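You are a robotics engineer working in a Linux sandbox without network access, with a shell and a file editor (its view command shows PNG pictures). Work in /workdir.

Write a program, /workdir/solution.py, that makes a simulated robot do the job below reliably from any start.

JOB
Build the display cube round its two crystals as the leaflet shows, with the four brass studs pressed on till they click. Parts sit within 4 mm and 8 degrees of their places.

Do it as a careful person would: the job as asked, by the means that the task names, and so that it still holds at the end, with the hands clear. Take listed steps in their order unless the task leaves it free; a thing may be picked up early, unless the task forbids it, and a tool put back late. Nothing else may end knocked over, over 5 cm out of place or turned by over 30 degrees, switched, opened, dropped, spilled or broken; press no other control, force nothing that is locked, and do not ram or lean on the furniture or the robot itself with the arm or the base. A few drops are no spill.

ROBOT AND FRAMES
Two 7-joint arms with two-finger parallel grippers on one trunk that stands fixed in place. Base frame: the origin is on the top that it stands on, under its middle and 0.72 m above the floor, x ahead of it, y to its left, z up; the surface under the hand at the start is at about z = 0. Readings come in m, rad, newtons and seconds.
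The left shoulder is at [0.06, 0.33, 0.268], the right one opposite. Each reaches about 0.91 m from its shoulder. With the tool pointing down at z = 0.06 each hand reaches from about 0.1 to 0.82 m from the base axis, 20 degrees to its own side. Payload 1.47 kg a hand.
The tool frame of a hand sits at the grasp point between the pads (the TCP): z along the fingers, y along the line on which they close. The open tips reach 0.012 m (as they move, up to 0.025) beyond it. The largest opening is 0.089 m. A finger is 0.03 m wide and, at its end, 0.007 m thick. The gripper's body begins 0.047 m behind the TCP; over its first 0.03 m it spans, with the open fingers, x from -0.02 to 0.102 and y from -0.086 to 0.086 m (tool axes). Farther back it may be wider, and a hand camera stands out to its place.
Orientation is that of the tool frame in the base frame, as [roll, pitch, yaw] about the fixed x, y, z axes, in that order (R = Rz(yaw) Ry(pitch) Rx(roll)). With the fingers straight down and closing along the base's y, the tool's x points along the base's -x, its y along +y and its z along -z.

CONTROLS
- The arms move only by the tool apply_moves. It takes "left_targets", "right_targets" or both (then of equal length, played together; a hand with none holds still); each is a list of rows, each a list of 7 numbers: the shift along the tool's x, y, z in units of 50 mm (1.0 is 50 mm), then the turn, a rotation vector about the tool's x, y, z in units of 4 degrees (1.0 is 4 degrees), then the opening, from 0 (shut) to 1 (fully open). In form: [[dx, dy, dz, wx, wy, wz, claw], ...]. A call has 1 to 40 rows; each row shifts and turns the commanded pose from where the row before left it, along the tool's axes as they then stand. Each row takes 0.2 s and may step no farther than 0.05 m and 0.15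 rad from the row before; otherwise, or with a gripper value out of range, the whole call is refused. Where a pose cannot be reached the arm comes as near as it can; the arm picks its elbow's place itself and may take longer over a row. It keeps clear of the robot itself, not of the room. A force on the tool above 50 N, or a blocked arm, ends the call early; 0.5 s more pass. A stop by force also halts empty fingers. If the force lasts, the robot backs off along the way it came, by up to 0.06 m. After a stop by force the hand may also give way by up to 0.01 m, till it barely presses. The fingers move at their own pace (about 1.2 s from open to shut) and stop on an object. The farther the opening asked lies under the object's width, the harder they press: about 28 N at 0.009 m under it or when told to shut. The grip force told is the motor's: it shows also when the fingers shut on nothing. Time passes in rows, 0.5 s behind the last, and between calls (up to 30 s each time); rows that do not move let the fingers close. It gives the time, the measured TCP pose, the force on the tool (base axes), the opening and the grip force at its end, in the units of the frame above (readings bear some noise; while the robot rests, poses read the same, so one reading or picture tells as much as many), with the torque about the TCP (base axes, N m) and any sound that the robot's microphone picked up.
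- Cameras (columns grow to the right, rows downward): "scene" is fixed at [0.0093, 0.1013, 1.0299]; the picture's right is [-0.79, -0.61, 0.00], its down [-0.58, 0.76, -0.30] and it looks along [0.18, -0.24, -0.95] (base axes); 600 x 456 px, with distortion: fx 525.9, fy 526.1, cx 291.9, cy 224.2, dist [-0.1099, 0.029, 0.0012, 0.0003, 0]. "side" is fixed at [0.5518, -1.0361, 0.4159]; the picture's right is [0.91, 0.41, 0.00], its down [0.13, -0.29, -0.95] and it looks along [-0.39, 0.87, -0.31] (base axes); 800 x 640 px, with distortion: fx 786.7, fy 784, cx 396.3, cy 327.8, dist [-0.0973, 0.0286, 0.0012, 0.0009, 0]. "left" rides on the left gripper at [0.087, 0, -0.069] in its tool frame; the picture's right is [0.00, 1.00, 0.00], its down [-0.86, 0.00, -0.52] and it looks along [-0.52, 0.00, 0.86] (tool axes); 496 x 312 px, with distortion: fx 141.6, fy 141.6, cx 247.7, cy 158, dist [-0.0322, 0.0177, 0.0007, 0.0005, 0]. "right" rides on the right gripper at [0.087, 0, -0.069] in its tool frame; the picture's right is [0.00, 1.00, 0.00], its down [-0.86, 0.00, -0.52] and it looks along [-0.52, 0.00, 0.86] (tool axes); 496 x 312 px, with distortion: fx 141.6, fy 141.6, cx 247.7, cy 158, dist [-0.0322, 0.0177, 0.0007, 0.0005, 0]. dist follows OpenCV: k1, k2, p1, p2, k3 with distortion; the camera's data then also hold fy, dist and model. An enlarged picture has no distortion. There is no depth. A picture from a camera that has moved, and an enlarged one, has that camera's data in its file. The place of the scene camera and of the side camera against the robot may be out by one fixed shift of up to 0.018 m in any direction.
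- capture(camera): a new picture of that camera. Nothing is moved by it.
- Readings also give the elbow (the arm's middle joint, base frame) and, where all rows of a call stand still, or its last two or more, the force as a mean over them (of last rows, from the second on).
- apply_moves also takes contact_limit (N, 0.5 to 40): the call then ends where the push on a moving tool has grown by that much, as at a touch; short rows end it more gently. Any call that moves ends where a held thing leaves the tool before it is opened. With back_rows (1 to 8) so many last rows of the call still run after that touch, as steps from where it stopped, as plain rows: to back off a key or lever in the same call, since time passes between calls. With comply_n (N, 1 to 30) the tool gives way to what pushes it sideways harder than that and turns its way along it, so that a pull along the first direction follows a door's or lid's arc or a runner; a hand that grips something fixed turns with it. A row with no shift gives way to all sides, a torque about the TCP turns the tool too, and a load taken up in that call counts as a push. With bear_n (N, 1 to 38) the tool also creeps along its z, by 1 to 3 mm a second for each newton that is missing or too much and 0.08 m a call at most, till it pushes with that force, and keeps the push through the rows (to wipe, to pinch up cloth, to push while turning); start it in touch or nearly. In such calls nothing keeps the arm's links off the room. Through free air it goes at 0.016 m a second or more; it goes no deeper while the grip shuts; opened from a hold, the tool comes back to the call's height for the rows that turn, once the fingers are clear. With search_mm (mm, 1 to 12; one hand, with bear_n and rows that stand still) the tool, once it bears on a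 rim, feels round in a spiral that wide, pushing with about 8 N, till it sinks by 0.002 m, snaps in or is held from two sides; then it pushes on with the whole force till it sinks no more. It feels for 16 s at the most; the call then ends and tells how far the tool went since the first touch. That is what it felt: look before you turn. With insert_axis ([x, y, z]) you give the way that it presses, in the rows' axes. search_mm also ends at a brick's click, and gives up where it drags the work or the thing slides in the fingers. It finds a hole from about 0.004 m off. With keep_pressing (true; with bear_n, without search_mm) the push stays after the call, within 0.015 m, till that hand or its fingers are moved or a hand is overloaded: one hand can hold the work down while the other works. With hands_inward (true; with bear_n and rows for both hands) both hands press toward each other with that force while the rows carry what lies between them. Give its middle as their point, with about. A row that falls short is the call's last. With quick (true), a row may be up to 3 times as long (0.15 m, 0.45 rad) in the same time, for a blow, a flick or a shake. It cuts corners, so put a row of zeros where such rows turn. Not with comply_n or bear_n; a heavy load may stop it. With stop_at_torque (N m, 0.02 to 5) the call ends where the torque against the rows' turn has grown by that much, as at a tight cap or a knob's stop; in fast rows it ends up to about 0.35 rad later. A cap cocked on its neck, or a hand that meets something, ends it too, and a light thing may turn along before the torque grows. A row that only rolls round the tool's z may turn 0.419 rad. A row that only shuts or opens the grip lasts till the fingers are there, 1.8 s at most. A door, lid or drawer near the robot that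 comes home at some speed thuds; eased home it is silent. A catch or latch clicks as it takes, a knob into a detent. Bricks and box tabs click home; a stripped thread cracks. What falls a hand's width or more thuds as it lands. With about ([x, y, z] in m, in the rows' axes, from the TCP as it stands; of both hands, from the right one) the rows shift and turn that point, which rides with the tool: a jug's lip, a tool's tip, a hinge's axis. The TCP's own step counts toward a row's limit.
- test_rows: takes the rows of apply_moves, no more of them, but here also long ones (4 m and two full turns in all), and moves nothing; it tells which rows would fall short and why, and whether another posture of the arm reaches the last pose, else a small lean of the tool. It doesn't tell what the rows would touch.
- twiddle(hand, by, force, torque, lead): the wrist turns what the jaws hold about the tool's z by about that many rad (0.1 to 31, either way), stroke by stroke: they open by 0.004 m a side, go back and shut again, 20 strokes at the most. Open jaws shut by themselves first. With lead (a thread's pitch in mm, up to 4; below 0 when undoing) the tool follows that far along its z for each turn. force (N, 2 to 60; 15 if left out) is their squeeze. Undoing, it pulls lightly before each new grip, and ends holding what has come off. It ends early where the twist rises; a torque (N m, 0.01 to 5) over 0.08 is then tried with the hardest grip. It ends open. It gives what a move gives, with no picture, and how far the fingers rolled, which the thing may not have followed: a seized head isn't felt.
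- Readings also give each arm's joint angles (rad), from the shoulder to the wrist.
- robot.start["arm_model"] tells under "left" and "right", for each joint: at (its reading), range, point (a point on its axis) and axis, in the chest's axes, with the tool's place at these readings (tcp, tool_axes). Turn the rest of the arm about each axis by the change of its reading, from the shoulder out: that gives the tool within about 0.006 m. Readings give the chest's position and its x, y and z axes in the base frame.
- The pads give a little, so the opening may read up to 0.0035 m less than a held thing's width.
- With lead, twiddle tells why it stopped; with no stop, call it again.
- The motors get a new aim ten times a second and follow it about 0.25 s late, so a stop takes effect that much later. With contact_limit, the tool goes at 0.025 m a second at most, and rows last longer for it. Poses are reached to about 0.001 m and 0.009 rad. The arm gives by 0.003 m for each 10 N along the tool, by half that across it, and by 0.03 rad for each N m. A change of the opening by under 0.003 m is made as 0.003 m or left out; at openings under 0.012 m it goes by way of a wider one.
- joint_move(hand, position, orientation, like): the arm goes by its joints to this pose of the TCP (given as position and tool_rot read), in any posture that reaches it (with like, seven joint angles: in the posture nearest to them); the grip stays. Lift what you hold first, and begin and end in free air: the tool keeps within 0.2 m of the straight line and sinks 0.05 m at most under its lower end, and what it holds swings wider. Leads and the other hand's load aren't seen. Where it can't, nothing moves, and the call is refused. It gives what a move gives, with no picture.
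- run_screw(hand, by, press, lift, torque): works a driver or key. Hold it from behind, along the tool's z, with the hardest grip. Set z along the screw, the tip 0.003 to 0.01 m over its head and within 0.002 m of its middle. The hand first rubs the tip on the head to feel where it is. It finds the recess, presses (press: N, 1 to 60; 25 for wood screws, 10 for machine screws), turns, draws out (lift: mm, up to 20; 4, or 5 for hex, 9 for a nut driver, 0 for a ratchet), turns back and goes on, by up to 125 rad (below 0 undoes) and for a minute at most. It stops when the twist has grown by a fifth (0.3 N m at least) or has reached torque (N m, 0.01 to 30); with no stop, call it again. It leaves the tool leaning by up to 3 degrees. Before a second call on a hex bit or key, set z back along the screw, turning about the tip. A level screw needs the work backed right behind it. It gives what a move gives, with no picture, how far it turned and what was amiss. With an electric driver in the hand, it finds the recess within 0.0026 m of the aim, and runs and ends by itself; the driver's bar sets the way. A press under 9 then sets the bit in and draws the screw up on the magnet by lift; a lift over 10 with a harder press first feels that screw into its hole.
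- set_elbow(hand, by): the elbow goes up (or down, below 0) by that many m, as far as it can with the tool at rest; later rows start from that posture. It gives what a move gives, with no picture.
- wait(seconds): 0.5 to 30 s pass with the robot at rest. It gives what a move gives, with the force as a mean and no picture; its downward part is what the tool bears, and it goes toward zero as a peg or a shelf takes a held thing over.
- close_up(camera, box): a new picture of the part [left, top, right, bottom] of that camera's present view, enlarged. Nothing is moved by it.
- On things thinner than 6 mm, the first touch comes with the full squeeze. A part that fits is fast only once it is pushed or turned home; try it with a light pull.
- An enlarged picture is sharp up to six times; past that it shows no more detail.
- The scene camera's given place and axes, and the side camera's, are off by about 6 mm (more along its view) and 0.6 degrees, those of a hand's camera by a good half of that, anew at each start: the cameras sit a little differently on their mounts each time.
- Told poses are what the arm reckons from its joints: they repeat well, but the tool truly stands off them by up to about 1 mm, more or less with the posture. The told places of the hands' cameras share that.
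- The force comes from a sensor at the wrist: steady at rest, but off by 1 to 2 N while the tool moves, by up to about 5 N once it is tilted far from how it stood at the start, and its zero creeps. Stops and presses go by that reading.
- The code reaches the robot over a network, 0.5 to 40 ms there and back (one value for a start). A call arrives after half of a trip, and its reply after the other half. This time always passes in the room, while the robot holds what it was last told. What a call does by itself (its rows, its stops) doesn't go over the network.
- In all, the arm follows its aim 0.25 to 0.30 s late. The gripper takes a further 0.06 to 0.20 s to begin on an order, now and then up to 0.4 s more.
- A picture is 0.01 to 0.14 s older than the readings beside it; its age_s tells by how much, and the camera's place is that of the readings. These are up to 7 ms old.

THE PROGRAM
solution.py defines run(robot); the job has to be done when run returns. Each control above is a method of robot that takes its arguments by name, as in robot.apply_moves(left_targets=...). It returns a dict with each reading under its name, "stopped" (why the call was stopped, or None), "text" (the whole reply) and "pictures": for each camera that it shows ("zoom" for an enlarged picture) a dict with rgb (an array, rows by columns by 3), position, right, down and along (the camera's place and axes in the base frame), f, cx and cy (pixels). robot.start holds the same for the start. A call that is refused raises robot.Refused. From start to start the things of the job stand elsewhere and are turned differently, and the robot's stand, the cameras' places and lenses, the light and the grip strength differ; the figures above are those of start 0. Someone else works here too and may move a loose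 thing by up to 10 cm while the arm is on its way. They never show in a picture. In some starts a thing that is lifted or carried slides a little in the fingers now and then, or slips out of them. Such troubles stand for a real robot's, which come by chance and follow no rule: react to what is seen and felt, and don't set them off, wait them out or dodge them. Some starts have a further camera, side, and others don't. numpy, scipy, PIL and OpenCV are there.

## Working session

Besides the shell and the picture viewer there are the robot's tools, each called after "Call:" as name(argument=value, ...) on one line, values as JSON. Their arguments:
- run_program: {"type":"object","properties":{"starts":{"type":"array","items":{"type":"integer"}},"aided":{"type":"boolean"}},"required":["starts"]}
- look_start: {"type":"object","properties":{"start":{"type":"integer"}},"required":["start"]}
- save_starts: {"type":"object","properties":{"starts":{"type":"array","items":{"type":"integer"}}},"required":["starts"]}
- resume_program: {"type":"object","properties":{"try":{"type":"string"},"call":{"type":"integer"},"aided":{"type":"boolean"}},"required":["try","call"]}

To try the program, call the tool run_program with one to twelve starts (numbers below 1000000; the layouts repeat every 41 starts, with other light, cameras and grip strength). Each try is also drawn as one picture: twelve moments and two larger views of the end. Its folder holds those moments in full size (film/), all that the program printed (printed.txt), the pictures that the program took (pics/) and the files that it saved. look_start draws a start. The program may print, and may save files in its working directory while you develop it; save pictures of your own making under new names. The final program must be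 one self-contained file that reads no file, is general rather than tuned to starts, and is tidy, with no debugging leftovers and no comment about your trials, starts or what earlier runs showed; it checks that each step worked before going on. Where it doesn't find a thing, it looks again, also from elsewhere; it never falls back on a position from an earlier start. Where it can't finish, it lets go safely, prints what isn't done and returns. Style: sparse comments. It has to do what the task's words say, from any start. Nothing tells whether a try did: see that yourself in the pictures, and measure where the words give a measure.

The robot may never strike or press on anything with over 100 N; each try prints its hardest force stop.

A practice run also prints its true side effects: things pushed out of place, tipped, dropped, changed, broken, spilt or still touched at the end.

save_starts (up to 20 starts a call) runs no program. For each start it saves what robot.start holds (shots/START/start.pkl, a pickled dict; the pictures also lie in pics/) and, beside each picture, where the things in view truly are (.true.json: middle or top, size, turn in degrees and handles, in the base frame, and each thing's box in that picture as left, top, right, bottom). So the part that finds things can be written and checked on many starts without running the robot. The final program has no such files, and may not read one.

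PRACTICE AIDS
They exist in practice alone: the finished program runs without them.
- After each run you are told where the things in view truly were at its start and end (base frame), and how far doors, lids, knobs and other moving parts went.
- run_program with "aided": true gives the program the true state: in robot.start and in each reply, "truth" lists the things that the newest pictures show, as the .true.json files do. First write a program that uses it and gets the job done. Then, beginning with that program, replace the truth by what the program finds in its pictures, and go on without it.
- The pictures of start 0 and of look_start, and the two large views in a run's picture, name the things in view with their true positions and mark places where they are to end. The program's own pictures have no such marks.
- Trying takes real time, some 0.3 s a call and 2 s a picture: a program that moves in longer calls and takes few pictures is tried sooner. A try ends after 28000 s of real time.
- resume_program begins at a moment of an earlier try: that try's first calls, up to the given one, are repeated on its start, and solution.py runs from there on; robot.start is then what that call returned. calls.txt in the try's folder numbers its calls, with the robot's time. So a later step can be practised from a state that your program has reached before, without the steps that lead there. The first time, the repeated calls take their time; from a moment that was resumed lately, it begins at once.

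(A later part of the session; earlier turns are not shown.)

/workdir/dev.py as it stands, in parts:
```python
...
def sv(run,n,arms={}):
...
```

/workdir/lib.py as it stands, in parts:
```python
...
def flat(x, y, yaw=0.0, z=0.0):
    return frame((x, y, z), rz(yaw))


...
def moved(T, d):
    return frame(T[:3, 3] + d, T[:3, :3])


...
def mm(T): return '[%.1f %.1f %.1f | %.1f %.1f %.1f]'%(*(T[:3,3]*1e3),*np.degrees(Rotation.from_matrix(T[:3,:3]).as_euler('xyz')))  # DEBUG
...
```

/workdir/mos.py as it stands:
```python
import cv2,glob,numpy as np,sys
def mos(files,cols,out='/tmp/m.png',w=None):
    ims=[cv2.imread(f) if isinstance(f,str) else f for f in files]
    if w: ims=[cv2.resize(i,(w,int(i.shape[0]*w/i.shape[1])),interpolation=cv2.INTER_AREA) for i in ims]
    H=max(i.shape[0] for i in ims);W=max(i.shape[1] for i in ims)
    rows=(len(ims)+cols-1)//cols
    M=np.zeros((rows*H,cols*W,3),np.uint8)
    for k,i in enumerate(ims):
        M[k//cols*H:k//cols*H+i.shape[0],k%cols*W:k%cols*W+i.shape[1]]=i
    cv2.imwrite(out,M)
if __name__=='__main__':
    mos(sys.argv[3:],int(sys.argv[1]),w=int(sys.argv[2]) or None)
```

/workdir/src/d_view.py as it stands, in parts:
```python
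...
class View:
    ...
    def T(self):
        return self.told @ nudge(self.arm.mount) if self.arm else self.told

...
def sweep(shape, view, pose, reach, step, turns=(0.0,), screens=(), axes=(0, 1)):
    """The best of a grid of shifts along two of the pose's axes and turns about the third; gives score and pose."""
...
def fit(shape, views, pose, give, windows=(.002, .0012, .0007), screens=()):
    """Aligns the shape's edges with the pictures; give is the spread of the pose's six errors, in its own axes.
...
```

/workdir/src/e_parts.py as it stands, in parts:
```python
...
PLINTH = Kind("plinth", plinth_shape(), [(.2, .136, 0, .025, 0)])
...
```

Call:
run_program(starts=[22,2,8,13], aided=true)

```text
start 22: the program ran to its end; ended at 36 s after 63 calls; force stops 0; side effects: none; picture: runs/011_start22/film.png
truly, at the start (base frame, m): cube plinth middle [0.243, 0.021, 0.02], turned 35.0 degrees; tall crystal middle [0.413, -0.048, 0.035], turned -99.0 degrees; squat crystal middle [0.439, 0.125, 0.022], turned -178.0 degrees; mirror pane middle [0.432, 0.292, 0.066], turned -85.0 degrees; side pane middle [0.279, 0.32, 0.065], turned -85.0 degrees; side pane middle [0.286, 0.24, 0.065], turned -85.0 degrees; chrome clip middle [0.44, 0.048, 0.015], turned 27.0 degrees; chrome clip middle [0.392, 0.067, 0.015], turned -30.0 degrees; chrome clip middle [0.239, -0.357, 0.015], turned 97.0 degrees; chrome clip middle [0.183, -0.336, 0.015], turned 116.0 degrees; top pane middle [0.452, -0.329, 0.014], turned 168.0 degrees; brass stud middle [0.422, -0.229, 0.008], turned 107.0 degrees; brass stud middle [0.247, -0.216, 0.008], turned -30.0 degrees; brass stud middle [0.15, -0.131, 0.008], turned 7.0 degrees; brass stud middle [0.329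, -0.147, 0.008], turned 81.0 degrees; display cube leaflet middle [0.596, 0.0, 0.133], turned -90.0 degrees
truly, at the end (base frame, m): cube plinth middle [0.243, 0.021, 0.02], turned 35.0 degrees; tall crystal middle [0.413, -0.048, 0.035], turned -99.0 degrees; squat crystal middle [0.439, 0.125, 0.022], turned -178.0 degrees; mirror pane middle [0.432, 0.292, 0.066], turned -85.0 degrees; side pane middle [0.279, 0.32, 0.065], turned -85.0 degrees; side pane middle [0.286, 0.24, 0.065], turned -85.0 degrees; chrome clip middle [0.44, 0.048, 0.015], turned 27.0 degrees; chrome clip middle [0.392, 0.067, 0.015], turned -30.0 degrees; chrome clip middle [0.239, -0.357, 0.015], turned 97.0 degrees; chrome clip middle [0.183, -0.336, 0.015], turned 116.0 degrees; top pane middle [0.452, -0.329, 0.014], turned 168.0 degrees; brass stud middle [0.422, -0.229, 0.008], turned 107.0 degrees; brass stud middle [0.247, -0.216, 0.008], turned -30.0 degrees; brass stud middle [0.15, -0.131, 0.008], turned 7.0 degrees; brass stud middle [0.329, -0.147, 0.008], turned 81.0 degrees; pane holder middle [0.332, 0.284, 0.014], turned -85.0 degrees
243, 0.021, 0.02], 'size': [0.2, 0.136, 0.04], 'yaw': 35.0, 'tilt': 0, 'foot_top_z': [0.0, 0.04]}, {'name': 'cube plinth', 'centre': [0.243, 0.021, 0.02], 'size': [0.2, 0.136, 0.04], 'yaw': 35.0, 'tilt': 0, 'foot_top_z': [0.0, 0.04]}]
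cal left [246.7 23.7 -4.8 | -0.1 0.1 35.6] 0.96
cal left [243.7 25.3 -0.5 | 0.1 0.0 35.3] 0.55
LOST the plinth is not where it was
again [246.7 23.7 0.0 | 0.0 0.0 35.6] [{'name': 'cube plinth', 'centre': [0.243, 0.021, 0.02], 'size': [0.2, 0.136, 0.04], 'yaw': 35.0, 'tilt': 0, 'foot_top_z': [0.0, 0.04]}, {'name': 'cube plinth', 'centre': [0.243, 0.021, 0.02], 'size': [0.2, 0.136, 0.04], 'yaw': 35.0, 'tilt': 0, 'foot_top_z': [0.0, 0.04]}, {'name': 'cube plinth', 'centre': [0.243, 0.021, 0.02], 'size': [0.2, 0.136, 0.04], 'yaw': 35.0, 'tilt': 0, 'foot_top_z': [0.0, 0.04]}]
cal left [246.7 23.6 -4.9 | -0.1 0.1 35.6] 0.96
cal left [243.2 25.4 -0.7 | 0.1 0.1 35.5] 0.53
LOST the plinth is not where it was
again [246.7 23.6 0.0 | 0.0 0.0 35.6] [{'name': 'cube plinth', 'centre': [0.243, 0.021, 0.02], 'size': [0.2, 0.136, 0.04], 'yaw': 35.0, 'tilt': 0, 'foot_top_z': [0.0, 0.04]}, {'name': 'cube plinth', 'centre': [0.243, 0.021, 0.02], 'size': [0.2, 0.136, 0.04], 'yaw': 35.0, 'tilt': 0, 'foot_top_z': [0.0, 0.04]}, {'name': 'cube plinth', 'centre': [0.243, 0.021, 0.02], 'size': [0.2, 0.136, 0.04], 'yaw': 35.0, 'tilt': 0, 'foot_top_z': [0.0, 0.04]}]
cal left [246.7 23.5 -5.0 | -0.1 0.0 35.6] 0.97
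cal left [243.8 25.3 -0.3 | 0.1 0.1 35.4] 0.53
LOST the plinth is not where it was
again [246.7 23.5 0.0 | 0.0 0.0 35.6] [{'name': 'cube plinth', 'centre': [0.243, 0.021, 0.02], 'size': [0.2, 0.136, 0.04], 'yaw': 35.0, 'tilt': 0, 'foot_top_z': [0.0, 0.04]}, {'name': 'cube plinth', 'centre': [0.243, 0.021, 0.02], 'size': [0.2, 0.136, 0.04], 'yaw': 35.0, 'tilt': 0, 'foot_top_z': [0.0, 0.04]}, {'name': 'cube plinth', 'centre': [0.243, 0.021, 0.02], 'size': [0.2, 0.136, 0.04], 'yaw': 35.0, 'tilt': 0, 'foot_top_z': [0.0, 0.04]}]
cal left [245.2 20.9 -0.5 | -0.5 0.0 35.6] 0.53
LOST the plinth is not where it was
again [243.0 21.0 0.0 | 0.0 0.0 35.0] [{'name': 'cube plinth', 'centre': [0.243, 0.021, 0.02], 'size': [0.2, 0.136, 0.04], 'yaw': 35.0, 'tilt': 0, 'foot_top_z': [0.0, 0.04]}, {'name': 'cube plinth', 'centre': [0.243, 0.021, 0.02], 'size': [0.2, 0.136, 0.04], 'yaw': 35.0, 'tilt': 0, 'foot_top_z': [0.0, 0.04]}, {'name': 'cube plinth', 'centre': [0.243, 0.021, 0.02], 'size': [0.2, 0.136, 0.04], 'yaw': 35.0, 'tilt': 0, 'foot_top_z': [0.0, 0.04]}]

start 2: the program crashed; ended at 253 s after 148 calls; force stops 0; side effects: cb side is still touched; picture: runs/011_start2/film.png
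truly, at the start (base frame, m): cube plinth middle [0.314, -0.094, 0.02], turned -88.0 degrees; tall crystal middle [0.444, 0.029, 0.035], turned 174.0 degrees; squat crystal middle [0.428, -0.202, 0.022], turned 88.0 degrees; mirror pane middle [0.419, 0.167, 0.066], turned -94.0 degrees; side pane middle [0.272, 0.219, 0.065], turned -94.0 degrees; side pane middle [0.266, 0.139, 0.065], turned -94.0 degrees; chrome clip middle [0.289, -0.228, 0.015], turned -150.0 degrees; chrome clip middle [0.286, -0.313, 0.015], turned -169.0 degrees; chrome clip middle [0.173, -0.099, 0.015], turned -174.0 degrees; chrome clip middle [0.268, -0.431, 0.015], turned -39.0 degrees; top pane middle [0.419, -0.372, 0.014], turned 88.0 degrees; brass stud middle [0.102, -0.06, 0.008], turned -44.0 degrees; brass stud middle [0.022, -0.217, 0.008], turned 159.0 degrees; brass stud middle [0.066, -0.12, 0.008], turned -167.0 degrees; brass stud middle [0.223, -0.249, 0.008], turned -24.0 degrees; display cube leaflet middle [0.596, -0.1, 0.133], turned -90.0 degrees
truly, at the end (base frame, m): cube plinth middle [0.313, -0.093, 0.02], turned -89.0 degrees; tall crystal middle [0.305, -0.063, 0.053], turned -179.0 degrees; squat crystal middle [0.307, -0.124, 0.04], turned 34.0 degrees; mirror pane middle [0.369, -0.092, 0.074], turned -89.0 degrees; side pane middle [0.272, 0.219, 0.065], turned -94.0 degrees; side pane middle [0.303, -0.016, 0.098], turned -90.0 degrees; chrome clip middle [0.289, -0.228, 0.015], turned -150.0 degrees; chrome clip middle [0.286, -0.313, 0.015], turned -169.0 degrees; chrome clip middle [0.173, -0.099, 0.015], turned -174.0 degrees; chrome clip middle [0.268, -0.431, 0.015], turned -39.0 degrees; top pane middle [0.419, -0.372, 0.014], turned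 88.0 degrees; brass stud middle [0.102, -0.06, 0.008], turned -44.0 degrees; brass stud middle [0.022, -0.217, 0.008], turned 159.0 degrees; brass stud middle [0.066, -0.12, 0.008], turned -167.0 degrees; brass stud middle [0.223, -0.249, 0.008], turned -24.0 degrees; pane holder middle [0.319, 0.175, 0.014], turned -94.0 degrees
.1 -0.0 90.1] 0.96
  truth [([0.369, -0.092, 0.074], -89.0, 0, [0.018, 0.13])]
pick side pane right 0 0.005 0.016  151.1
  sight side pane [265.7 139.2 10.0 | -0.0 0.1 -94.4] was [266.0 139.0 10.0 | 0.0 0.0 -94.0] 0.85 0.97
  gap 0.0048 [-0.4 -0.9  0.2] [0.0 0.3 0.1 | -0.4 -0.1 -0.1]
  grip [-0.9 0.1 0.0 | 0.0 -0.0 0.0] 0.8
  lifted 0.0048 [-0.1 -0.2 -0.6] None
  measure plinth [1.4 -1.2 0.0 | -0.0 -0.0 -0.3] 0.89
  load [-0.1 0.3 -0.2 | 0.1 -0.0 -0.1] 0.67 [-0.1 5.9 -2.2 | 0.0 0.1 -0.0] 0.8 0.0048
  SLID
  measure plinth [0.1 0.5 -0.0 | -0.0 -0.0 -0.1] 0.88
  at [-0.3 0.1 20.1 | 0.1 0.1 0.2] [-0.3 -0.3  0.9] |stopped in row 6 (right hand): the force on the tool changed by as much as was asked; the commanded pose now lies on the row's line, as far along as the tool got
  at [-0.3 0.8 19.3 | -0.3 0.1 -0.1] [ 0.9 -1.6  8.6] 
  at [-0.5 0.8 16.3 | -0.1 -0.4 0.8] [ 1.5 -4.1  9.6] 
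  load [-0.0 0.1 0.1 | -0.5 0.0 -0.0] 0.72 [-0.1 -2.6 1.3 | -2.7 0.0 -0.0] 0.86 0.0048
  SLID
  measure plinth [0.1 -0.0 0.0 | -0.0 -0.0 -0.0] 0.89
  at [-0.3 0.5 19.5 | -0.1 0.0 -0.3] [-0.1 -0.3  1.1] |stopped in row 6 (right hand): the force on the tool changed by as much as was asked; the commanded pose now lies on the row's line, as far along as the tool got
  at [-0.4 0.7 18.9 | -0.4 0.0 -0.2] [ 0.1 -1.5  7.4] 
  at [-0.5 0.2 14.5 | 0.5 -0.2 -0.6] [ 2.6 -3.7  9.1] 
  load [-0.2 0.4 -0.0 | -0.6 -0.0 0.0] 0.73 [-0.3 -2.1 5.6 | -1.3 -0.0 -0.1] 0.74 0.0048
  measure plinth [-0.1 -0.0 0.0 | -0.0 -0.0 -0.0] 0.89
  at [0.7 0.2 13.9 | -0.3 -0.2 0.0] [-0.2 -0.2  1.1] |stopped in row 9 (right hand): the force on the tool changed by as much as was asked; the commanded pose now lies on the row's line, as far along as the tool got
  at [0.3 0.2 13.7 | -0.4 -0.1 0.0] [ 0.9 -1.3  7.6] 
  at [0.4 1.5 9.6 | -0.2 0.5 -1.5] [1.9 0.9 6. ] 
Traceback (most recent call last):
  File "solution.py", line 1404, in run
    Job(robot).build()
    ~~~~~~~~~~~~~~~~^^
  File "solution.py", line 1396, in build
    self.install(place)
    ~~~~~~~~~~~~^^^^^^^
  File "solution.py", line 1383, in install
    self.fit_in(arm, place)
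    ~~~~~~~~~~~^^^^^^^^^^^^
  File "solution.py", line 1366, in fit_in
    raise Trouble(f"the {kind.name} doesn't go in")
<run_path>.Trouble: the side pane doesn't go in

start 8: the program ran to its end; ended at 70 s after 88 calls; force stops 0; side effects: none; picture: runs/011_start8/film.png
truly, at the start (base frame, m): cube plinth middle [0.284, -0.089, 0.02], turned 178.0 degrees; tall crystal middle [0.443, -0.042, 0.035], turned -73.0 degrees; squat crystal middle [0.168, 0.076, 0.022], turned -18.0 degrees; mirror pane middle [0.446, 0.113, 0.066], turned -90.0 degrees; side pane middle [0.297, 0.154, 0.065], turned -90.0 degrees; side pane middle [0.296, 0.074, 0.065], turned -90.0 degrees; chrome clip middle [0.395, -0.193, 0.015], turned -146.0 degrees; chrome clip middle [0.113, -0.13, 0.015], turned 93.0 degrees; chrome clip middle [0.212, -0.231, 0.015], turned -127.0 degrees; chrome clip middle [0.26, -0.197, 0.015], turned 116.0 degrees; top pane middle [0.386, -0.365, 0.014], turned -89.0 degrees; brass stud middle [0.113, -0.448, 0.008], turned -137.0 degrees; brass stud middle [0.209, -0.319, 0.008], turned 87.0 degrees; brass stud middle [0.195, -0.52, 0.008], turned 64.0 degrees; brass stud middle [0.295, -0.349, 0.008], turned -139.0 degrees; display cube leaflet middle [0.596, -0.1, 0.133], turned -90.0 degrees
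truly, at the end (base frame, m): cube plinth middle [0.284, -0.089, 0.02], turned 178.0 degrees; tall crystal middle [0.443, -0.042, 0.035], turned -73.0 degrees; squat crystal middle [0.168, 0.076, 0.022], turned -18.0 degrees; mirror pane middle [0.446, 0.113, 0.066], turned -90.0 degrees; side pane middle [0.297, 0.154, 0.065], turned -90.0 degrees; side pane middle [0.296, 0.074, 0.065], turned -90.0 degrees; chrome clip middle [0.395, -0.193, 0.015], turned -146.0 degrees; chrome clip middle [0.113, -0.13, 0.015], turned 93.0 degrees; chrome clip middle [0.212, -0.231, 0.015], turned -127.0 degrees; chrome clip middle [0.26, -0.197, 0.015], turned 116.0 degrees; top pane middle [0.386, -0.365, 0.014], turned -89.0 degrees; brass stud middle [0.113, -0.448, 0.008], turned -137.0 degrees; brass stud middle [0.209, -0.319, 0.008], turned 87.0 degrees; brass stud middle [0.195, -0.52, 0.008], turned 64.0 degrees; brass stud middle [0.295, -0.349, 0.008], turned -139.0 degrees; pane holder middle [0.346, 0.113, 0.014], turned -90.0 degrees
w': 178.0, 'tilt': 0, 'foot_top_z': [0.0, 0.04]}]
cal left [286.1 -82.9 1.8 | -0.1 -0.2 177.7] 0.55
LOST the plinth is not where it was
again [284.0 -89.0 0.0 | 0.0 0.0 178.0] [{'name': 'cube plinth', 'centre': [0.284, -0.089, 0.02], 'size': [0.2, 0.136, 0.04], 'yaw': 178.0, 'tilt': 0, 'foot_top_z': [0.0, 0.04]}, {'name': 'cube plinth', 'centre': [0.284, -0.089, 0.02], 'size': [0.2, 0.136, 0.04], 'yaw': 178.0, 'tilt': 0, 'foot_top_z': [0.0, 0.04]}, {'name': 'cube plinth', 'centre': [0.284, -0.089, 0.02], 'size': [0.2, 0.136, 0.04], 'yaw': 178.0, 'tilt': 0, 'foot_top_z': [0.0, 0.04]}]
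cal left [286.1 -86.4 3.2 | -0.1 0.2 177.5] 0.62
cal left [280.6 -86.2 3.0 | 0.0 0.1 177.8] 0.66
cal left [281.7 -87.8 1.5 | 0.0 0.2 177.5] 0.51
LOST the plinth is not where it was
again [280.6 -86.2 0.0 | 0.0 0.0 177.8] [{'name': 'cube plinth', 'centre': [0.284, -0.089, 0.02], 'size': [0.2, 0.136, 0.04], 'yaw': 178.0, 'tilt': 0, 'foot_top_z': [0.0, 0.04]}, {'name': 'cube plinth', 'centre': [0.284, -0.089, 0.02], 'size': [0.2, 0.136, 0.04], 'yaw': 178.0, 'tilt': 0, 'foot_top_z': [0.0, 0.04]}, {'name': 'cube plinth', 'centre': [0.284, -0.089, 0.02], 'size': [0.2, 0.136, 0.04], 'yaw': 178.0, 'tilt': 0, 'foot_top_z': [0.0, 0.04]}]
cal left [285.0 -85.6 6.7 | -0.3 0.0 177.4] 0.86
cal left [279.2 -85.0 5.2 | -0.2 0.2 177.8] 0.99
cal left [281.6 -89.3 1.6 | 0.1 0.2 177.7] 0.56
LOST the plinth is not where it was
again [279.2 -85.0 0.0 | 0.0 0.0 177.8] [{'name': 'cube plinth', 'centre': [0.284, -0.089, 0.02], 'size': [0.2, 0.136, 0.04], 'yaw': 178.0, 'tilt': 0, 'foot_top_z': [0.0, 0.04]}, {'name': 'cube plinth', 'centre': [0.284, -0.089, 0.02], 'size': [0.2, 0.136, 0.04], 'yaw': 178.0, 'tilt': 0, 'foot_top_z': [0.0, 0.04]}, {'name': 'cube plinth', 'centre': [0.284, -0.089, 0.02], 'size': [0.2, 0.136, 0.04], 'yaw': 178.0, 'tilt': 0, 'foot_top_z': [0.0, 0.04]}]
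cal left [285.3 -85.6 2.6 | -0.1 0.2 177.4] 0.62
cal left [280.7 -86.1 3.3 | 0.1 0.1 177.8] 0.66
cal left [281.8 -89.4 1.7 | 0.1 0.1 177.7] 0.55
LOST the plinth is not where it was
again [280.7 -86.1 0.0 | 0.0 0.0 177.8] [{'name': 'cube plinth', 'centre': [0.284, -0.089, 0.02], 'size': [0.2, 0.136, 0.04], 'yaw': 178.0, 'tilt': 0, 'foot_top_z': [0.0, 0.04]}, {'name': 'cube plinth', 'centre': [0.284, -0.089, 0.02], 'size': [0.2, 0.136, 0.04], 'yaw': 178.0, 'tilt': 0, 'foot_top_z': [0.0, 0.04]}, {'name': 'cube plinth', 'centre': [0.284, -0.089, 0.02], 'size': [0.2, 0.136, 0.04], 'yaw': 178.0, 'tilt': 0, 'foot_top_z': [0.0, 0.04]}]

start 13: the program ran to its end; ended at 30 s after 52 calls; force stops 0; side effects: none; picture: runs/011_start13/film.png
truly, at the start (base frame, m): cube plinth middle [0.35, 0.112, 0.02], turned -138.0 degrees; tall crystal middle [0.526, 0.183, 0.035], turned -49.0 degrees; squat crystal middle [0.427, 0.027, 0.022], turned -172.0 degrees; mirror pane middle [0.545, 0.309, 0.066], turned -133.0 degrees; side pane middle [0.462, 0.441, 0.065], turned -133.0 degrees; side pane middle [0.408, 0.382, 0.065], turned -133.0 degrees; chrome clip middle [0.162, -0.08, 0.015], turned -95.0 degrees; chrome clip middle [0.206, -0.028, 0.015], turned 147.0 degrees; chrome clip middle [0.111, 0.11, 0.015], turned 175.0 degrees; chrome clip middle [0.179, 0.157, 0.015], turned -148.0 degrees; top pane middle [0.247, -0.132, 0.014], turned -136.0 degrees; brass stud middle [0.117, -0.062, 0.008], turned 65.0 degrees; brass stud middle [0.316, 0.241, 0.008], turned 4.0 degrees; brass stud middle [0.117, -0.173, 0.008], turned -56.0 degrees; brass stud middle [0.037, -0.085, 0.008], turned 12.0 degrees; display cube leaflet middle [0.563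, -0.068, 0.133], turned -135.0 degrees
truly, at the end (base frame, m): cube plinth middle [0.35, 0.112, 0.02], turned -138.0 degrees; tall crystal middle [0.526, 0.183, 0.035], turned -49.0 degrees; squat crystal middle [0.427, 0.027, 0.022], turned -172.0 degrees; mirror pane middle [0.545, 0.309, 0.066], turned -133.0 degrees; side pane middle [0.462, 0.441, 0.065], turned -133.0 degrees; side pane middle [0.408, 0.382, 0.065], turned -133.0 degrees; chrome clip middle [0.162, -0.08, 0.015], turned -95.0 degrees; chrome clip middle [0.206, -0.028, 0.015], turned 147.0 degrees; chrome clip middle [0.111, 0.11, 0.015], turned 175.0 degrees; chrome clip middle [0.179, 0.157, 0.015], turned -148.0 degrees; top pane middle [0.247, -0.132, 0.014], turned -136.0 degrees; brass stud middle [0.117, -0.062, 0.008], turned 65.0 degrees; brass stud middle [0.316, 0.241, 0.008], turned 4.0 degrees; brass stud middle [0.117, -0.173, 0.008], turned -56.0 degrees; brass stud middle [0.037, -0.085, 0.008], turned 12.0 degrees; display cube leaflet middle [0.563, -0.068, 0.133], turned -135.0 degrees
0.136, 0.04], 'yaw': -138.0, 'tilt': 0, 'foot_top_z': [0.0, 0.04]}, {'name': 'cube plinth', 'centre': [0.35, 0.112, 0.02], 'size': [0.2, 0.136, 0.04], 'yaw': -138.0, 'tilt': 0, 'foot_top_z': [0.0, 0.04]}, {'name': 'cube plinth', 'centre': [0.35, 0.112, 0.02], 'size': [0.2, 0.136, 0.04], 'yaw': -138.0, 'tilt': 0, 'foot_top_z': [0.0, 0.04]}]
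cal left [351.6 115.3 -1.0 | -0.0 0.2 -137.8] 0.58
LOST the plinth is not where it was
again [350.0 112.0 0.0 | 0.0 0.0 -138.0] [{'name': 'cube plinth', 'centre': [0.35, 0.112, 0.02], 'size': [0.2, 0.136, 0.04], 'yaw': -138.0, 'tilt': 0, 'foot_top_z': [0.0, 0.04]}, {'name': 'cube plinth', 'centre': [0.35, 0.112, 0.02], 'size': [0.2, 0.136, 0.04], 'yaw': -138.0, 'tilt': 0, 'foot_top_z': [0.0, 0.04]}, {'name': 'cube plinth', 'centre': [0.35, 0.112, 0.02], 'size': [0.2, 0.136, 0.04], 'yaw': -138.0, 'tilt': 0, 'foot_top_z': [0.0, 0.04]}]
cal left [351.7 115.0 -1.4 | -0.0 0.1 -137.8] 0.59
LOST the plinth is not where it was
again [350.0 112.0 0.0 | 0.0 0.0 -138.0] [{'name': 'cube plinth', 'centre': [0.35, 0.112, 0.02], 'size': [0.2, 0.136, 0.04], 'yaw': -138.0, 'tilt': 0, 'foot_top_z': [0.0, 0.04]}, {'name': 'cube plinth', 'centre': [0.35, 0.112, 0.02], 'size': [0.2, 0.136, 0.04], 'yaw': -138.0, 'tilt': 0, 'foot_top_z': [0.0, 0.04]}, {'name': 'cube plinth', 'centre': [0.35, 0.112, 0.02], 'size': [0.2, 0.136, 0.04], 'yaw': -138.0, 'tilt': 0, 'foot_top_z': [0.0, 0.04]}]
cal left [351.6 115.2 -1.2 | -0.0 0.1 -137.8] 0.6
LOST the plinth is not where it was
again [350.0 112.0 0.0 | 0.0 0.0 -138.0] [{'name': 'cube plinth', 'centre': [0.35, 0.112, 0.02], 'size': [0.2, 0.136, 0.04], 'yaw': -138.0, 'tilt': 0, 'foot_top_z': [0.0, 0.04]}, {'name': 'cube plinth', 'centre': [0.35, 0.112, 0.02], 'size': [0.2, 0.136, 0.04], 'yaw': -138.0, 'tilt': 0, 'foot_top_z': [0.0, 0.04]}, {'name': 'cube plinth', 'centre': [0.35, 0.112, 0.02], 'size': [0.2, 0.136, 0.04], 'yaw': -138.0, 'tilt': 0, 'foot_top_z': [0.0, 0.04]}]
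cal left [351.7 115.1 -1.2 | 0.0 0.1 -137.8] 0.58
LOST the plinth is not where it was
again [350.0 112.0 0.0 | 0.0 0.0 -138.0] [{'name': 'cube plinth', 'centre': [0.35, 0.112, 0.02], 'size': [0.2, 0.136, 0.04], 'yaw': -138.0, 'tilt': 0, 'foot_top_z': [0.0, 0.04]}, {'name': 'cube plinth', 'centre': [0.35, 0.112, 0.02], 'size': [0.2, 0.136, 0.04], 'yaw': -138.0, 'tilt': 0, 'foot_top_z': [0.0, 0.04]}, {'name': 'cube plinth', 'centre': [0.35, 0.112, 0.02], 'size': [0.2, 0.136, 0.04], 'yaw': -138.0, 'tilt': 0, 'foot_top_z': [0.0, 0.04]}]
```

```bash
cd /workdir && R=runs/011_start2; sed -E 's/: the force on the tool.*//' $R/printed.txt | cut -c1-150 | head -62; python3 mos.py 4 496 $(ls $R/s*side*.jpg $R/s*mirror*.jpg | head -8)
```

```text
17 parts
cal left [313.2 -92.2 -1.5 | -0.0 -0.3 -88.1] 0.64
cal left [313.3 -93.3 -2.6 | 0.1 0.0 -88.1] 0.97
cal left [313.8 -93.2 -3.5 | 0.1 0.1 -88.1] 0.99
cal left [316.6 -93.9 -2.5 | 0.0 -0.0 -88.0] 0.99
cal left [316.5 -93.0 -3.5 | 0.1 0.0 -88.2] 0.99
mount [-2.3648  2.0298 -1.7737  2.1596  3.2591  6.1217 -0.473  -1.6182 -0.7733  1.0137 -2.7876 -3.0319] 0.3368954961381482 0.9101403777259448
bias [ 0.      0.     -0.7733] [314.9 -92.6 0.0 | 0.0 0.0 -88.4]
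cal right [311.2 -90.3 0.5 | 0.1 0.1 -88.0] 0.6
LOST the plinth is not where it was
again [314.9 -92.6 0.0 | 0.0 0.0 -88.4] [{'name': 'cube plinth', 'centre': [0.314, -0.094, 0.02], 'size': [0.2, 0.136, 0.04], 'yaw': -88.0, 'tilt': 0,
cal right [312.1 -91.2 -1.8 | 0.0 -0.1 -88.0] 0.99
cal right [316.3 -89.5 0.0 | 0.2 0.1 -88.1] 0.98
cal right [317.6 -93.6 -1.9 | 0.2 -0.2 -88.0] 0.99
cal right [313.3 -96.8 -2.0 | -0.0 0.1 -88.0] 0.99
cal right [315.6 -97.8 -0.1 | -0.2 -0.1 -88.1] 0.99
cal right [312.0 -94.7 0.1 | -0.0 0.0 -88.2] 0.93
mount [-1.8994  3.0207  0.044   3.0055 -6.6013  8.1717 -0.9192  2.5603 -0.454  -0.6039 -2.0113 -7.4627] 0.3840172552712362 1.2308003194948278
bias [ 0.4886  0.2767 -0.454 ] [314.0 -94.0 0.0 | 0.0 0.0 -88.6]
pick tall crystal right 0 0.0285 0.016  42.6
  sight tall crystal [444.5 28.9 0.0 | 0.0 -0.0 174.0] was [444.0 29.0 0.0 | 0.0 0.0 174.0] 0.51 0.88
  gap 0.0288 [-0.2 -0.1  0.4] [-0.1 0.0 0.4 | -0.2 0.1 0.2]
  grip [0.5 0.9 0.0 | -0.0 0.0 0.0] 0.45
  lifted 0.0288 [-0.2  0.2 -0.8] None
  measure plinth [-0.2 0.2 -0.0 | -0.0 -0.0 -0.0] 0.95
  load [0.7 1.1 -1.0 | -0.6 0.1 -0.0] 0.74 [0.6 1.0 -5.1 | -11.6 0.1 -0.0] 0.7 0.0288
  measure plinth [0.5 -0.2 -0.0 | -0.0 -0.0 -0.0] 0.94
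  at [0.0 -0.1 0.4 | 0.1 -0.1 -0.1] [-0.1  0.   0. ] |stopped in row 7 (right hand)
  at [0.8 0.9 0.3 | 0.2 -0.1 -0.1] [-1.3 -1.1  8.5] 
  at [0.8 0.9 0.3 | 0.2 -0.1 -0.1] [-1.3 -1.1  8.5] 
  at [0.7 0.6 0.4 | 0.2 -0.1 -0.1] [0.  0.8 2.2] 
  measure tall crystal [-31.5 -6.9 18.8 | 0.2 0.0 89.9] 0.82
  truth [([0.306, -0.064, 0.053], -178.0, 0, [0.018, 0.088])]
pick squat crystal right 0 0.0375 0.016  67.8
  sight squat crystal [426.6 -202.3 0.0 | 0.0 -0.0 88.0] was [428.0 -202.0 0.0 | 0.0 0.0 88.0] 0.67 0.81
  gap 0.0376 [-0.3  0.2  0.2] [0.1 0.3 0.3 | -0.1 -0.2 -0.1]
  grip [0.4 0.6 0.0 | -0.0 0.0 0.0] 0.47
  lifted 0.0 [-0.4  0.1  0.1] stopped in row 5 (right hand): the held thing left the tool; the commanded pose is now the measured one
  DROPPED  [0.1092, -0.3131, 0.5609]
right joints allow a turn about the tool's z of: [2.094, -3.84]
chest position: [0.0001, -0.0001, 0.2679]
chest axes: [[1.0, 0.0, 0.0], [0.0, 1.0, 0.0], [0.0, 0.0, 1.0]]
stopped in row 5 (right hand): the held thing left the tool; the commanded pose is now the measured one
LOST the squat crystal is not where it was
again [426.3 -202.6 0.0 | 0.0 0.0 0.0] [{'name': 'squat crystal', 'centre': [0.426, -0.204, 0.022], 'size': [0.038, 0.038, 0.043], 'yaw': 88.0, 'tilt'
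pick squat crystal right 0 0.0375 0.016  78.1
  sight squat crystal [424.8 -203.1 0.0 | 0.0 -0.0 88.0] was [426.0 -204.0 0.0 | 0.0 0.0 88.0] 0.74 0.81
  gap 0.0376 [-0.4  0.1  0.3] [0.2 -0.2 -0.2 | -0.1 -0.1 -0.1]
  grip [0.3 0.5 -0.0 | -0.0 0.0 -0.0] 0.6
  lifted 0.0376 [-0.4  0.  -0.8] None
  measure plinth [-0.9 0.1 -0.0 | 0.0 -0.0 0.0] 0.94
  load [0.3 -0.9 1.9 | 0.8 0.0 0.0] 0.56 [0.4 4.7 -0.4 | 4.9 0.0 0.0] 0.83 0.0376
  SLID
  measure plinth [-0.4 0.3 -0.0 | 0.0 0.0 0.1] 0.87
  at [0.3 -0.4 4.4 | 0.2 -0.1 0.1] [0.  0.4 0.5] |stopped in row 6 (right hand)
  at [1.4 0.4 4.3 | 0.1 -0.3 0.1] [-1.3 -0.4  7.3] 
  at [-0.8 4.0 -1.1 | 1.7 1.5 2.1] [-0.9 -0.2  1.1] |stopped in row 8 (right hand): it sank and bears again, or is held from two sides; the commanded 
  at [-1.0 4.1 -0.3 | 1.7 1.5 1.9] [-0.2  0.1 -1. ] 
  measure squat crystal [30.0 -9.2 18.9 | 1.8 1.4 91.9] 0.83
  truth [([0.307, -0.124, 0.04], 34.0, 0, [0.018, 0.061])]
pick mirror left 0 0.005 0.016  114.3
  sight mirror [419.0 169.1 10.0 | 0.0 -0.0 -4.0] was [419.0 167.0 10.0 | 0.0 0.0 -4.0] 0.86 0.99
```

View /tmp/m.png

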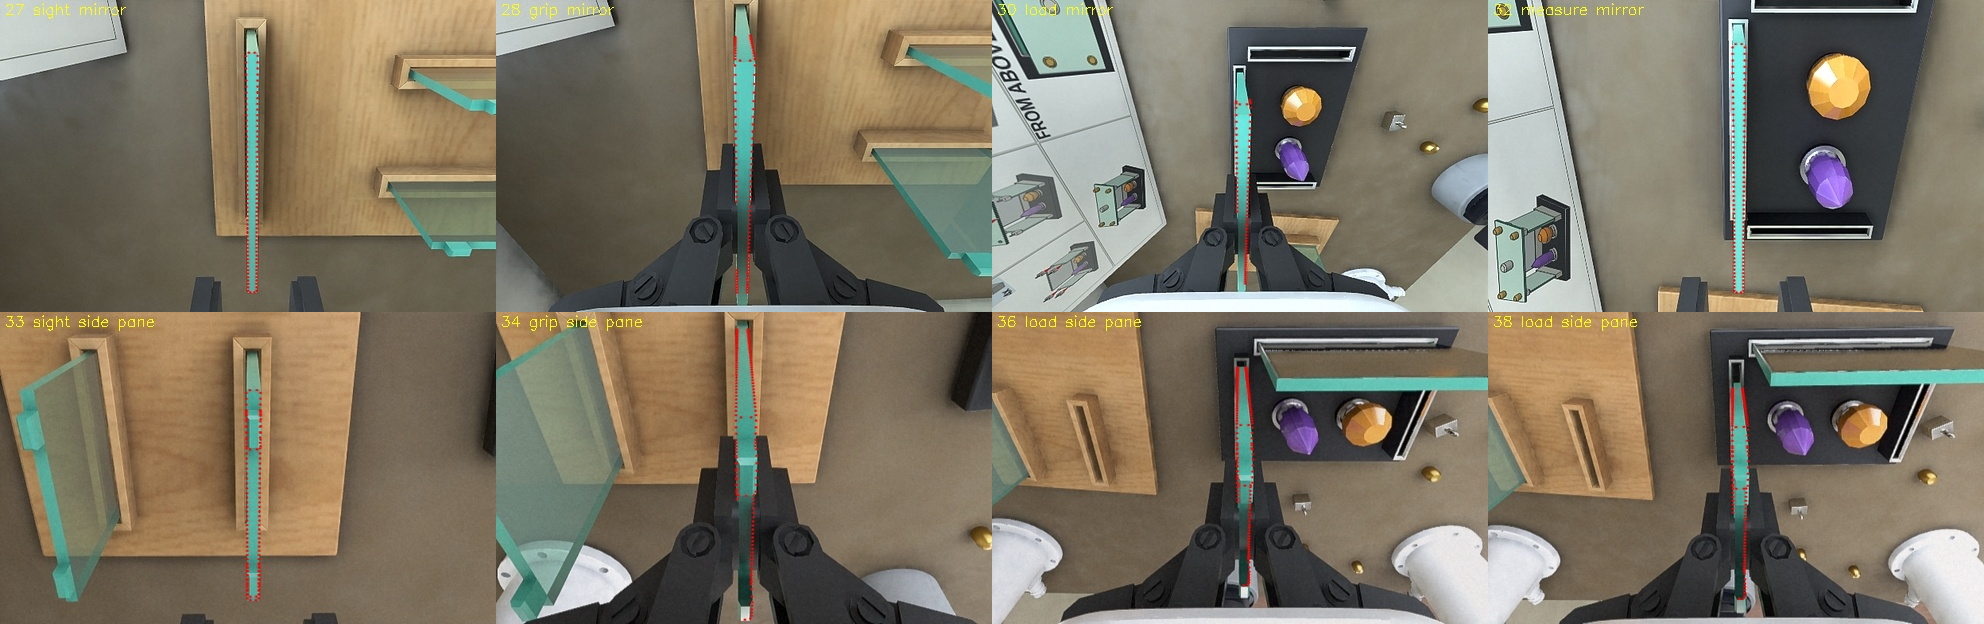

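```bash
cd /workdir && cat > /tmp/c.py <<'E'
import sys,time; sys.path.insert(0,'/workdir')
from dev import *; from lib import *
for run,P in (('011_start22',flat(.243,.021,np.radians(35))),('011_start8',flat(.284,-.089,np.radians(178))),('011_start13',flat(.35,.112,np.radians(-138)))):
  for n in range(1,7):
    v=sv(run,n); t=time.time()
    _,p0=sweep(PLINTH.shape,v,P@flat(.006,-.005,.03),.02,.003,np.radians([-4,0,4]))
    p1,q1=fit(PLINTH.shape,[v],p0,(.01,.01,.006,.01,.01,.05),(.006,.004,.003,.002,.001))
    c=[sweep(PLINTH.shape,v,moved(p0,(v.T[:3,3]-p0[:3,3])*dz/(v.T[2,3])),.005,.001,np.radians([-1.5,0,1.5])) for dz in np.arange(-.009,.01,.003)]
    p2,q2=fit(PLINTH.shape,[v],max(c,key=lambda c:c[0])[1],(.01,.01,.004,.01,.01,.05),(.002,.0015,.001))
    print(run,n,mm(p1),round(q1,2),mm(p2),round(q2,2),np.round([x[0] for x in c],2),round(time.time()-t,2))
E
python3 /tmp/c.py
```

```text
011_start22 1 [246.8 23.8 -4.8 | -0.1 0.0 35.6] 0.96 [246.8 23.8 -4.9 | -0.1 0.0 35.6] 0.97 [0.61 0.84 0.77 0.51 0.49 0.39 0.37] 0.12
011_start22 2 [240.8 24.4 -5.8 | 0.1 0.1 35.3] 0.89 [240.8 24.3 -6.0 | 0.1 0.1 35.3] 0.89 [0.79 0.82 0.68 0.54 0.46 0.46 0.42] 0.11
011_start22 3 [246.8 23.5 -5.0 | -0.1 0.1 35.6] 0.96 [246.8 23.5 -5.1 | -0.1 0.0 35.6] 0.98 [0.61 0.82 0.76 0.52 0.5  0.38 0.35] 0.11
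011_start22 4 [240.8 24.3 -5.8 | 0.1 0.1 35.4] 0.9 [240.8 24.3 -6.0 | 0.1 0.1 35.3] 0.89 [0.79 0.84 0.68 0.54 0.46 0.47 0.43] 0.11
011_start22 5 [247.0 23.5 -4.8 | -0.1 0.1 35.6] 0.97 [247.0 23.5 -4.9 | -0.1 0.0 35.6] 0.98 [0.61 0.81 0.78 0.53 0.49 0.37 0.34] 0.1
011_start22 6 [247.0 23.6 -4.8 | -0.1 0.1 35.6] 0.96 [247.0 23.6 -4.9 | -0.1 0.1 35.6] 0.98 [0.62 0.83 0.78 0.53 0.5  0.38 0.35] 0.11
011_start8 1 [285.3 -85.0 7.1 | -0.3 0.2 177.5] 0.98 [285.3 -85.0 7.1 | -0.3 0.2 177.5] 0.98 [0.52 0.53 0.47 0.53 0.72 0.84 0.81] 0.11
011_start8 2 [278.9 -85.0 5.4 | -0.2 0.1 177.8] 0.99 [278.9 -85.0 5.5 | -0.2 0.1 177.8] 0.99 [0.34 0.39 0.43 0.51 0.71 0.87 0.52] 0.1
011_start8 3 [280.6 -87.1 7.0 | 0.0 0.0 177.7] 0.99 [280.6 -87.1 7.0 | 0.0 0.0 177.7] 0.99 [0.44 0.47 0.43 0.53 0.67 0.77 0.74] 0.11
011_start8 4 [283.4 -93.6 5.4 | 0.1 -0.0 177.7] 0.95 [283.4 -93.6 5.5 | 0.1 -0.0 177.7] 0.97 [0.44 0.49 0.52 0.53 0.77 0.83 0.52] 0.11
011_start8 5 [286.1 -85.4 7.4 | -0.3 0.2 177.5] 0.98 [286.1 -85.5 7.4 | -0.3 0.2 177.5] 0.98 [0.52 0.54 0.48 0.54 0.7  0.82 0.81] 0.12
011_start8 6 [285.6 -85.7 7.4 | -0.3 0.2 177.5] 0.98 [285.6 -85.7 7.5 | -0.3 0.2 177.5] 0.98 [0.53 0.54 0.48 0.52 0.64 0.84 0.81] 0.12
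011_start13 1 [351.5 112.9 -5.3 | -0.1 -0.1 -137.9] 0.97 [351.5 112.9 -5.3 | -0.1 -0.1 -137.9] 0.97 [0.6  0.82 0.72 0.51 0.46 0.36 0.34] 0.12
011_start13 2 [352.0 112.8 -5.0 | -0.1 -0.1 -137.9] 0.97 [352.0 112.8 -5.0 | -0.1 -0.1 -137.9] 0.97 [0.6  0.83 0.73 0.51 0.48 0.38 0.35] 0.12
011_start13 3 [352.0 112.8 -5.0 | -0.1 -0.1 -137.9] 0.98 [352.0 112.8 -5.0 | -0.1 -0.1 -137.9] 0.98 [0.59 0.82 0.72 0.51 0.47 0.38 0.34] 0.11
011_start13 4 [352.0 112.8 -5.0 | -0.1 -0.1 -137.9] 0.98 [352.0 112.8 -5.0 | -0.1 -0.1 -137.9] 0.98 [0.6  0.82 0.72 0.51 0.47 0.38 0.35] 0.11
011_start13 5 [352.0 112.8 -5.0 | -0.1 -0.1 -137.9] 0.98 [352.0 112.8 -5.0 | -0.1 -0.1 -137.9] 0.98 [0.59 0.82 0.73 0.51 0.48 0.38 0.35] 0.12
011_start13 6 [352.0 112.8 -5.0 | -0.1 -0.1 -137.9] 0.98 [352.0 112.8 -5.0 | -0.1 -0.1 -137.9] 0.98 [0.59 0.82 0.73 0.51 0.47 0.38 0.34] 0.11
```

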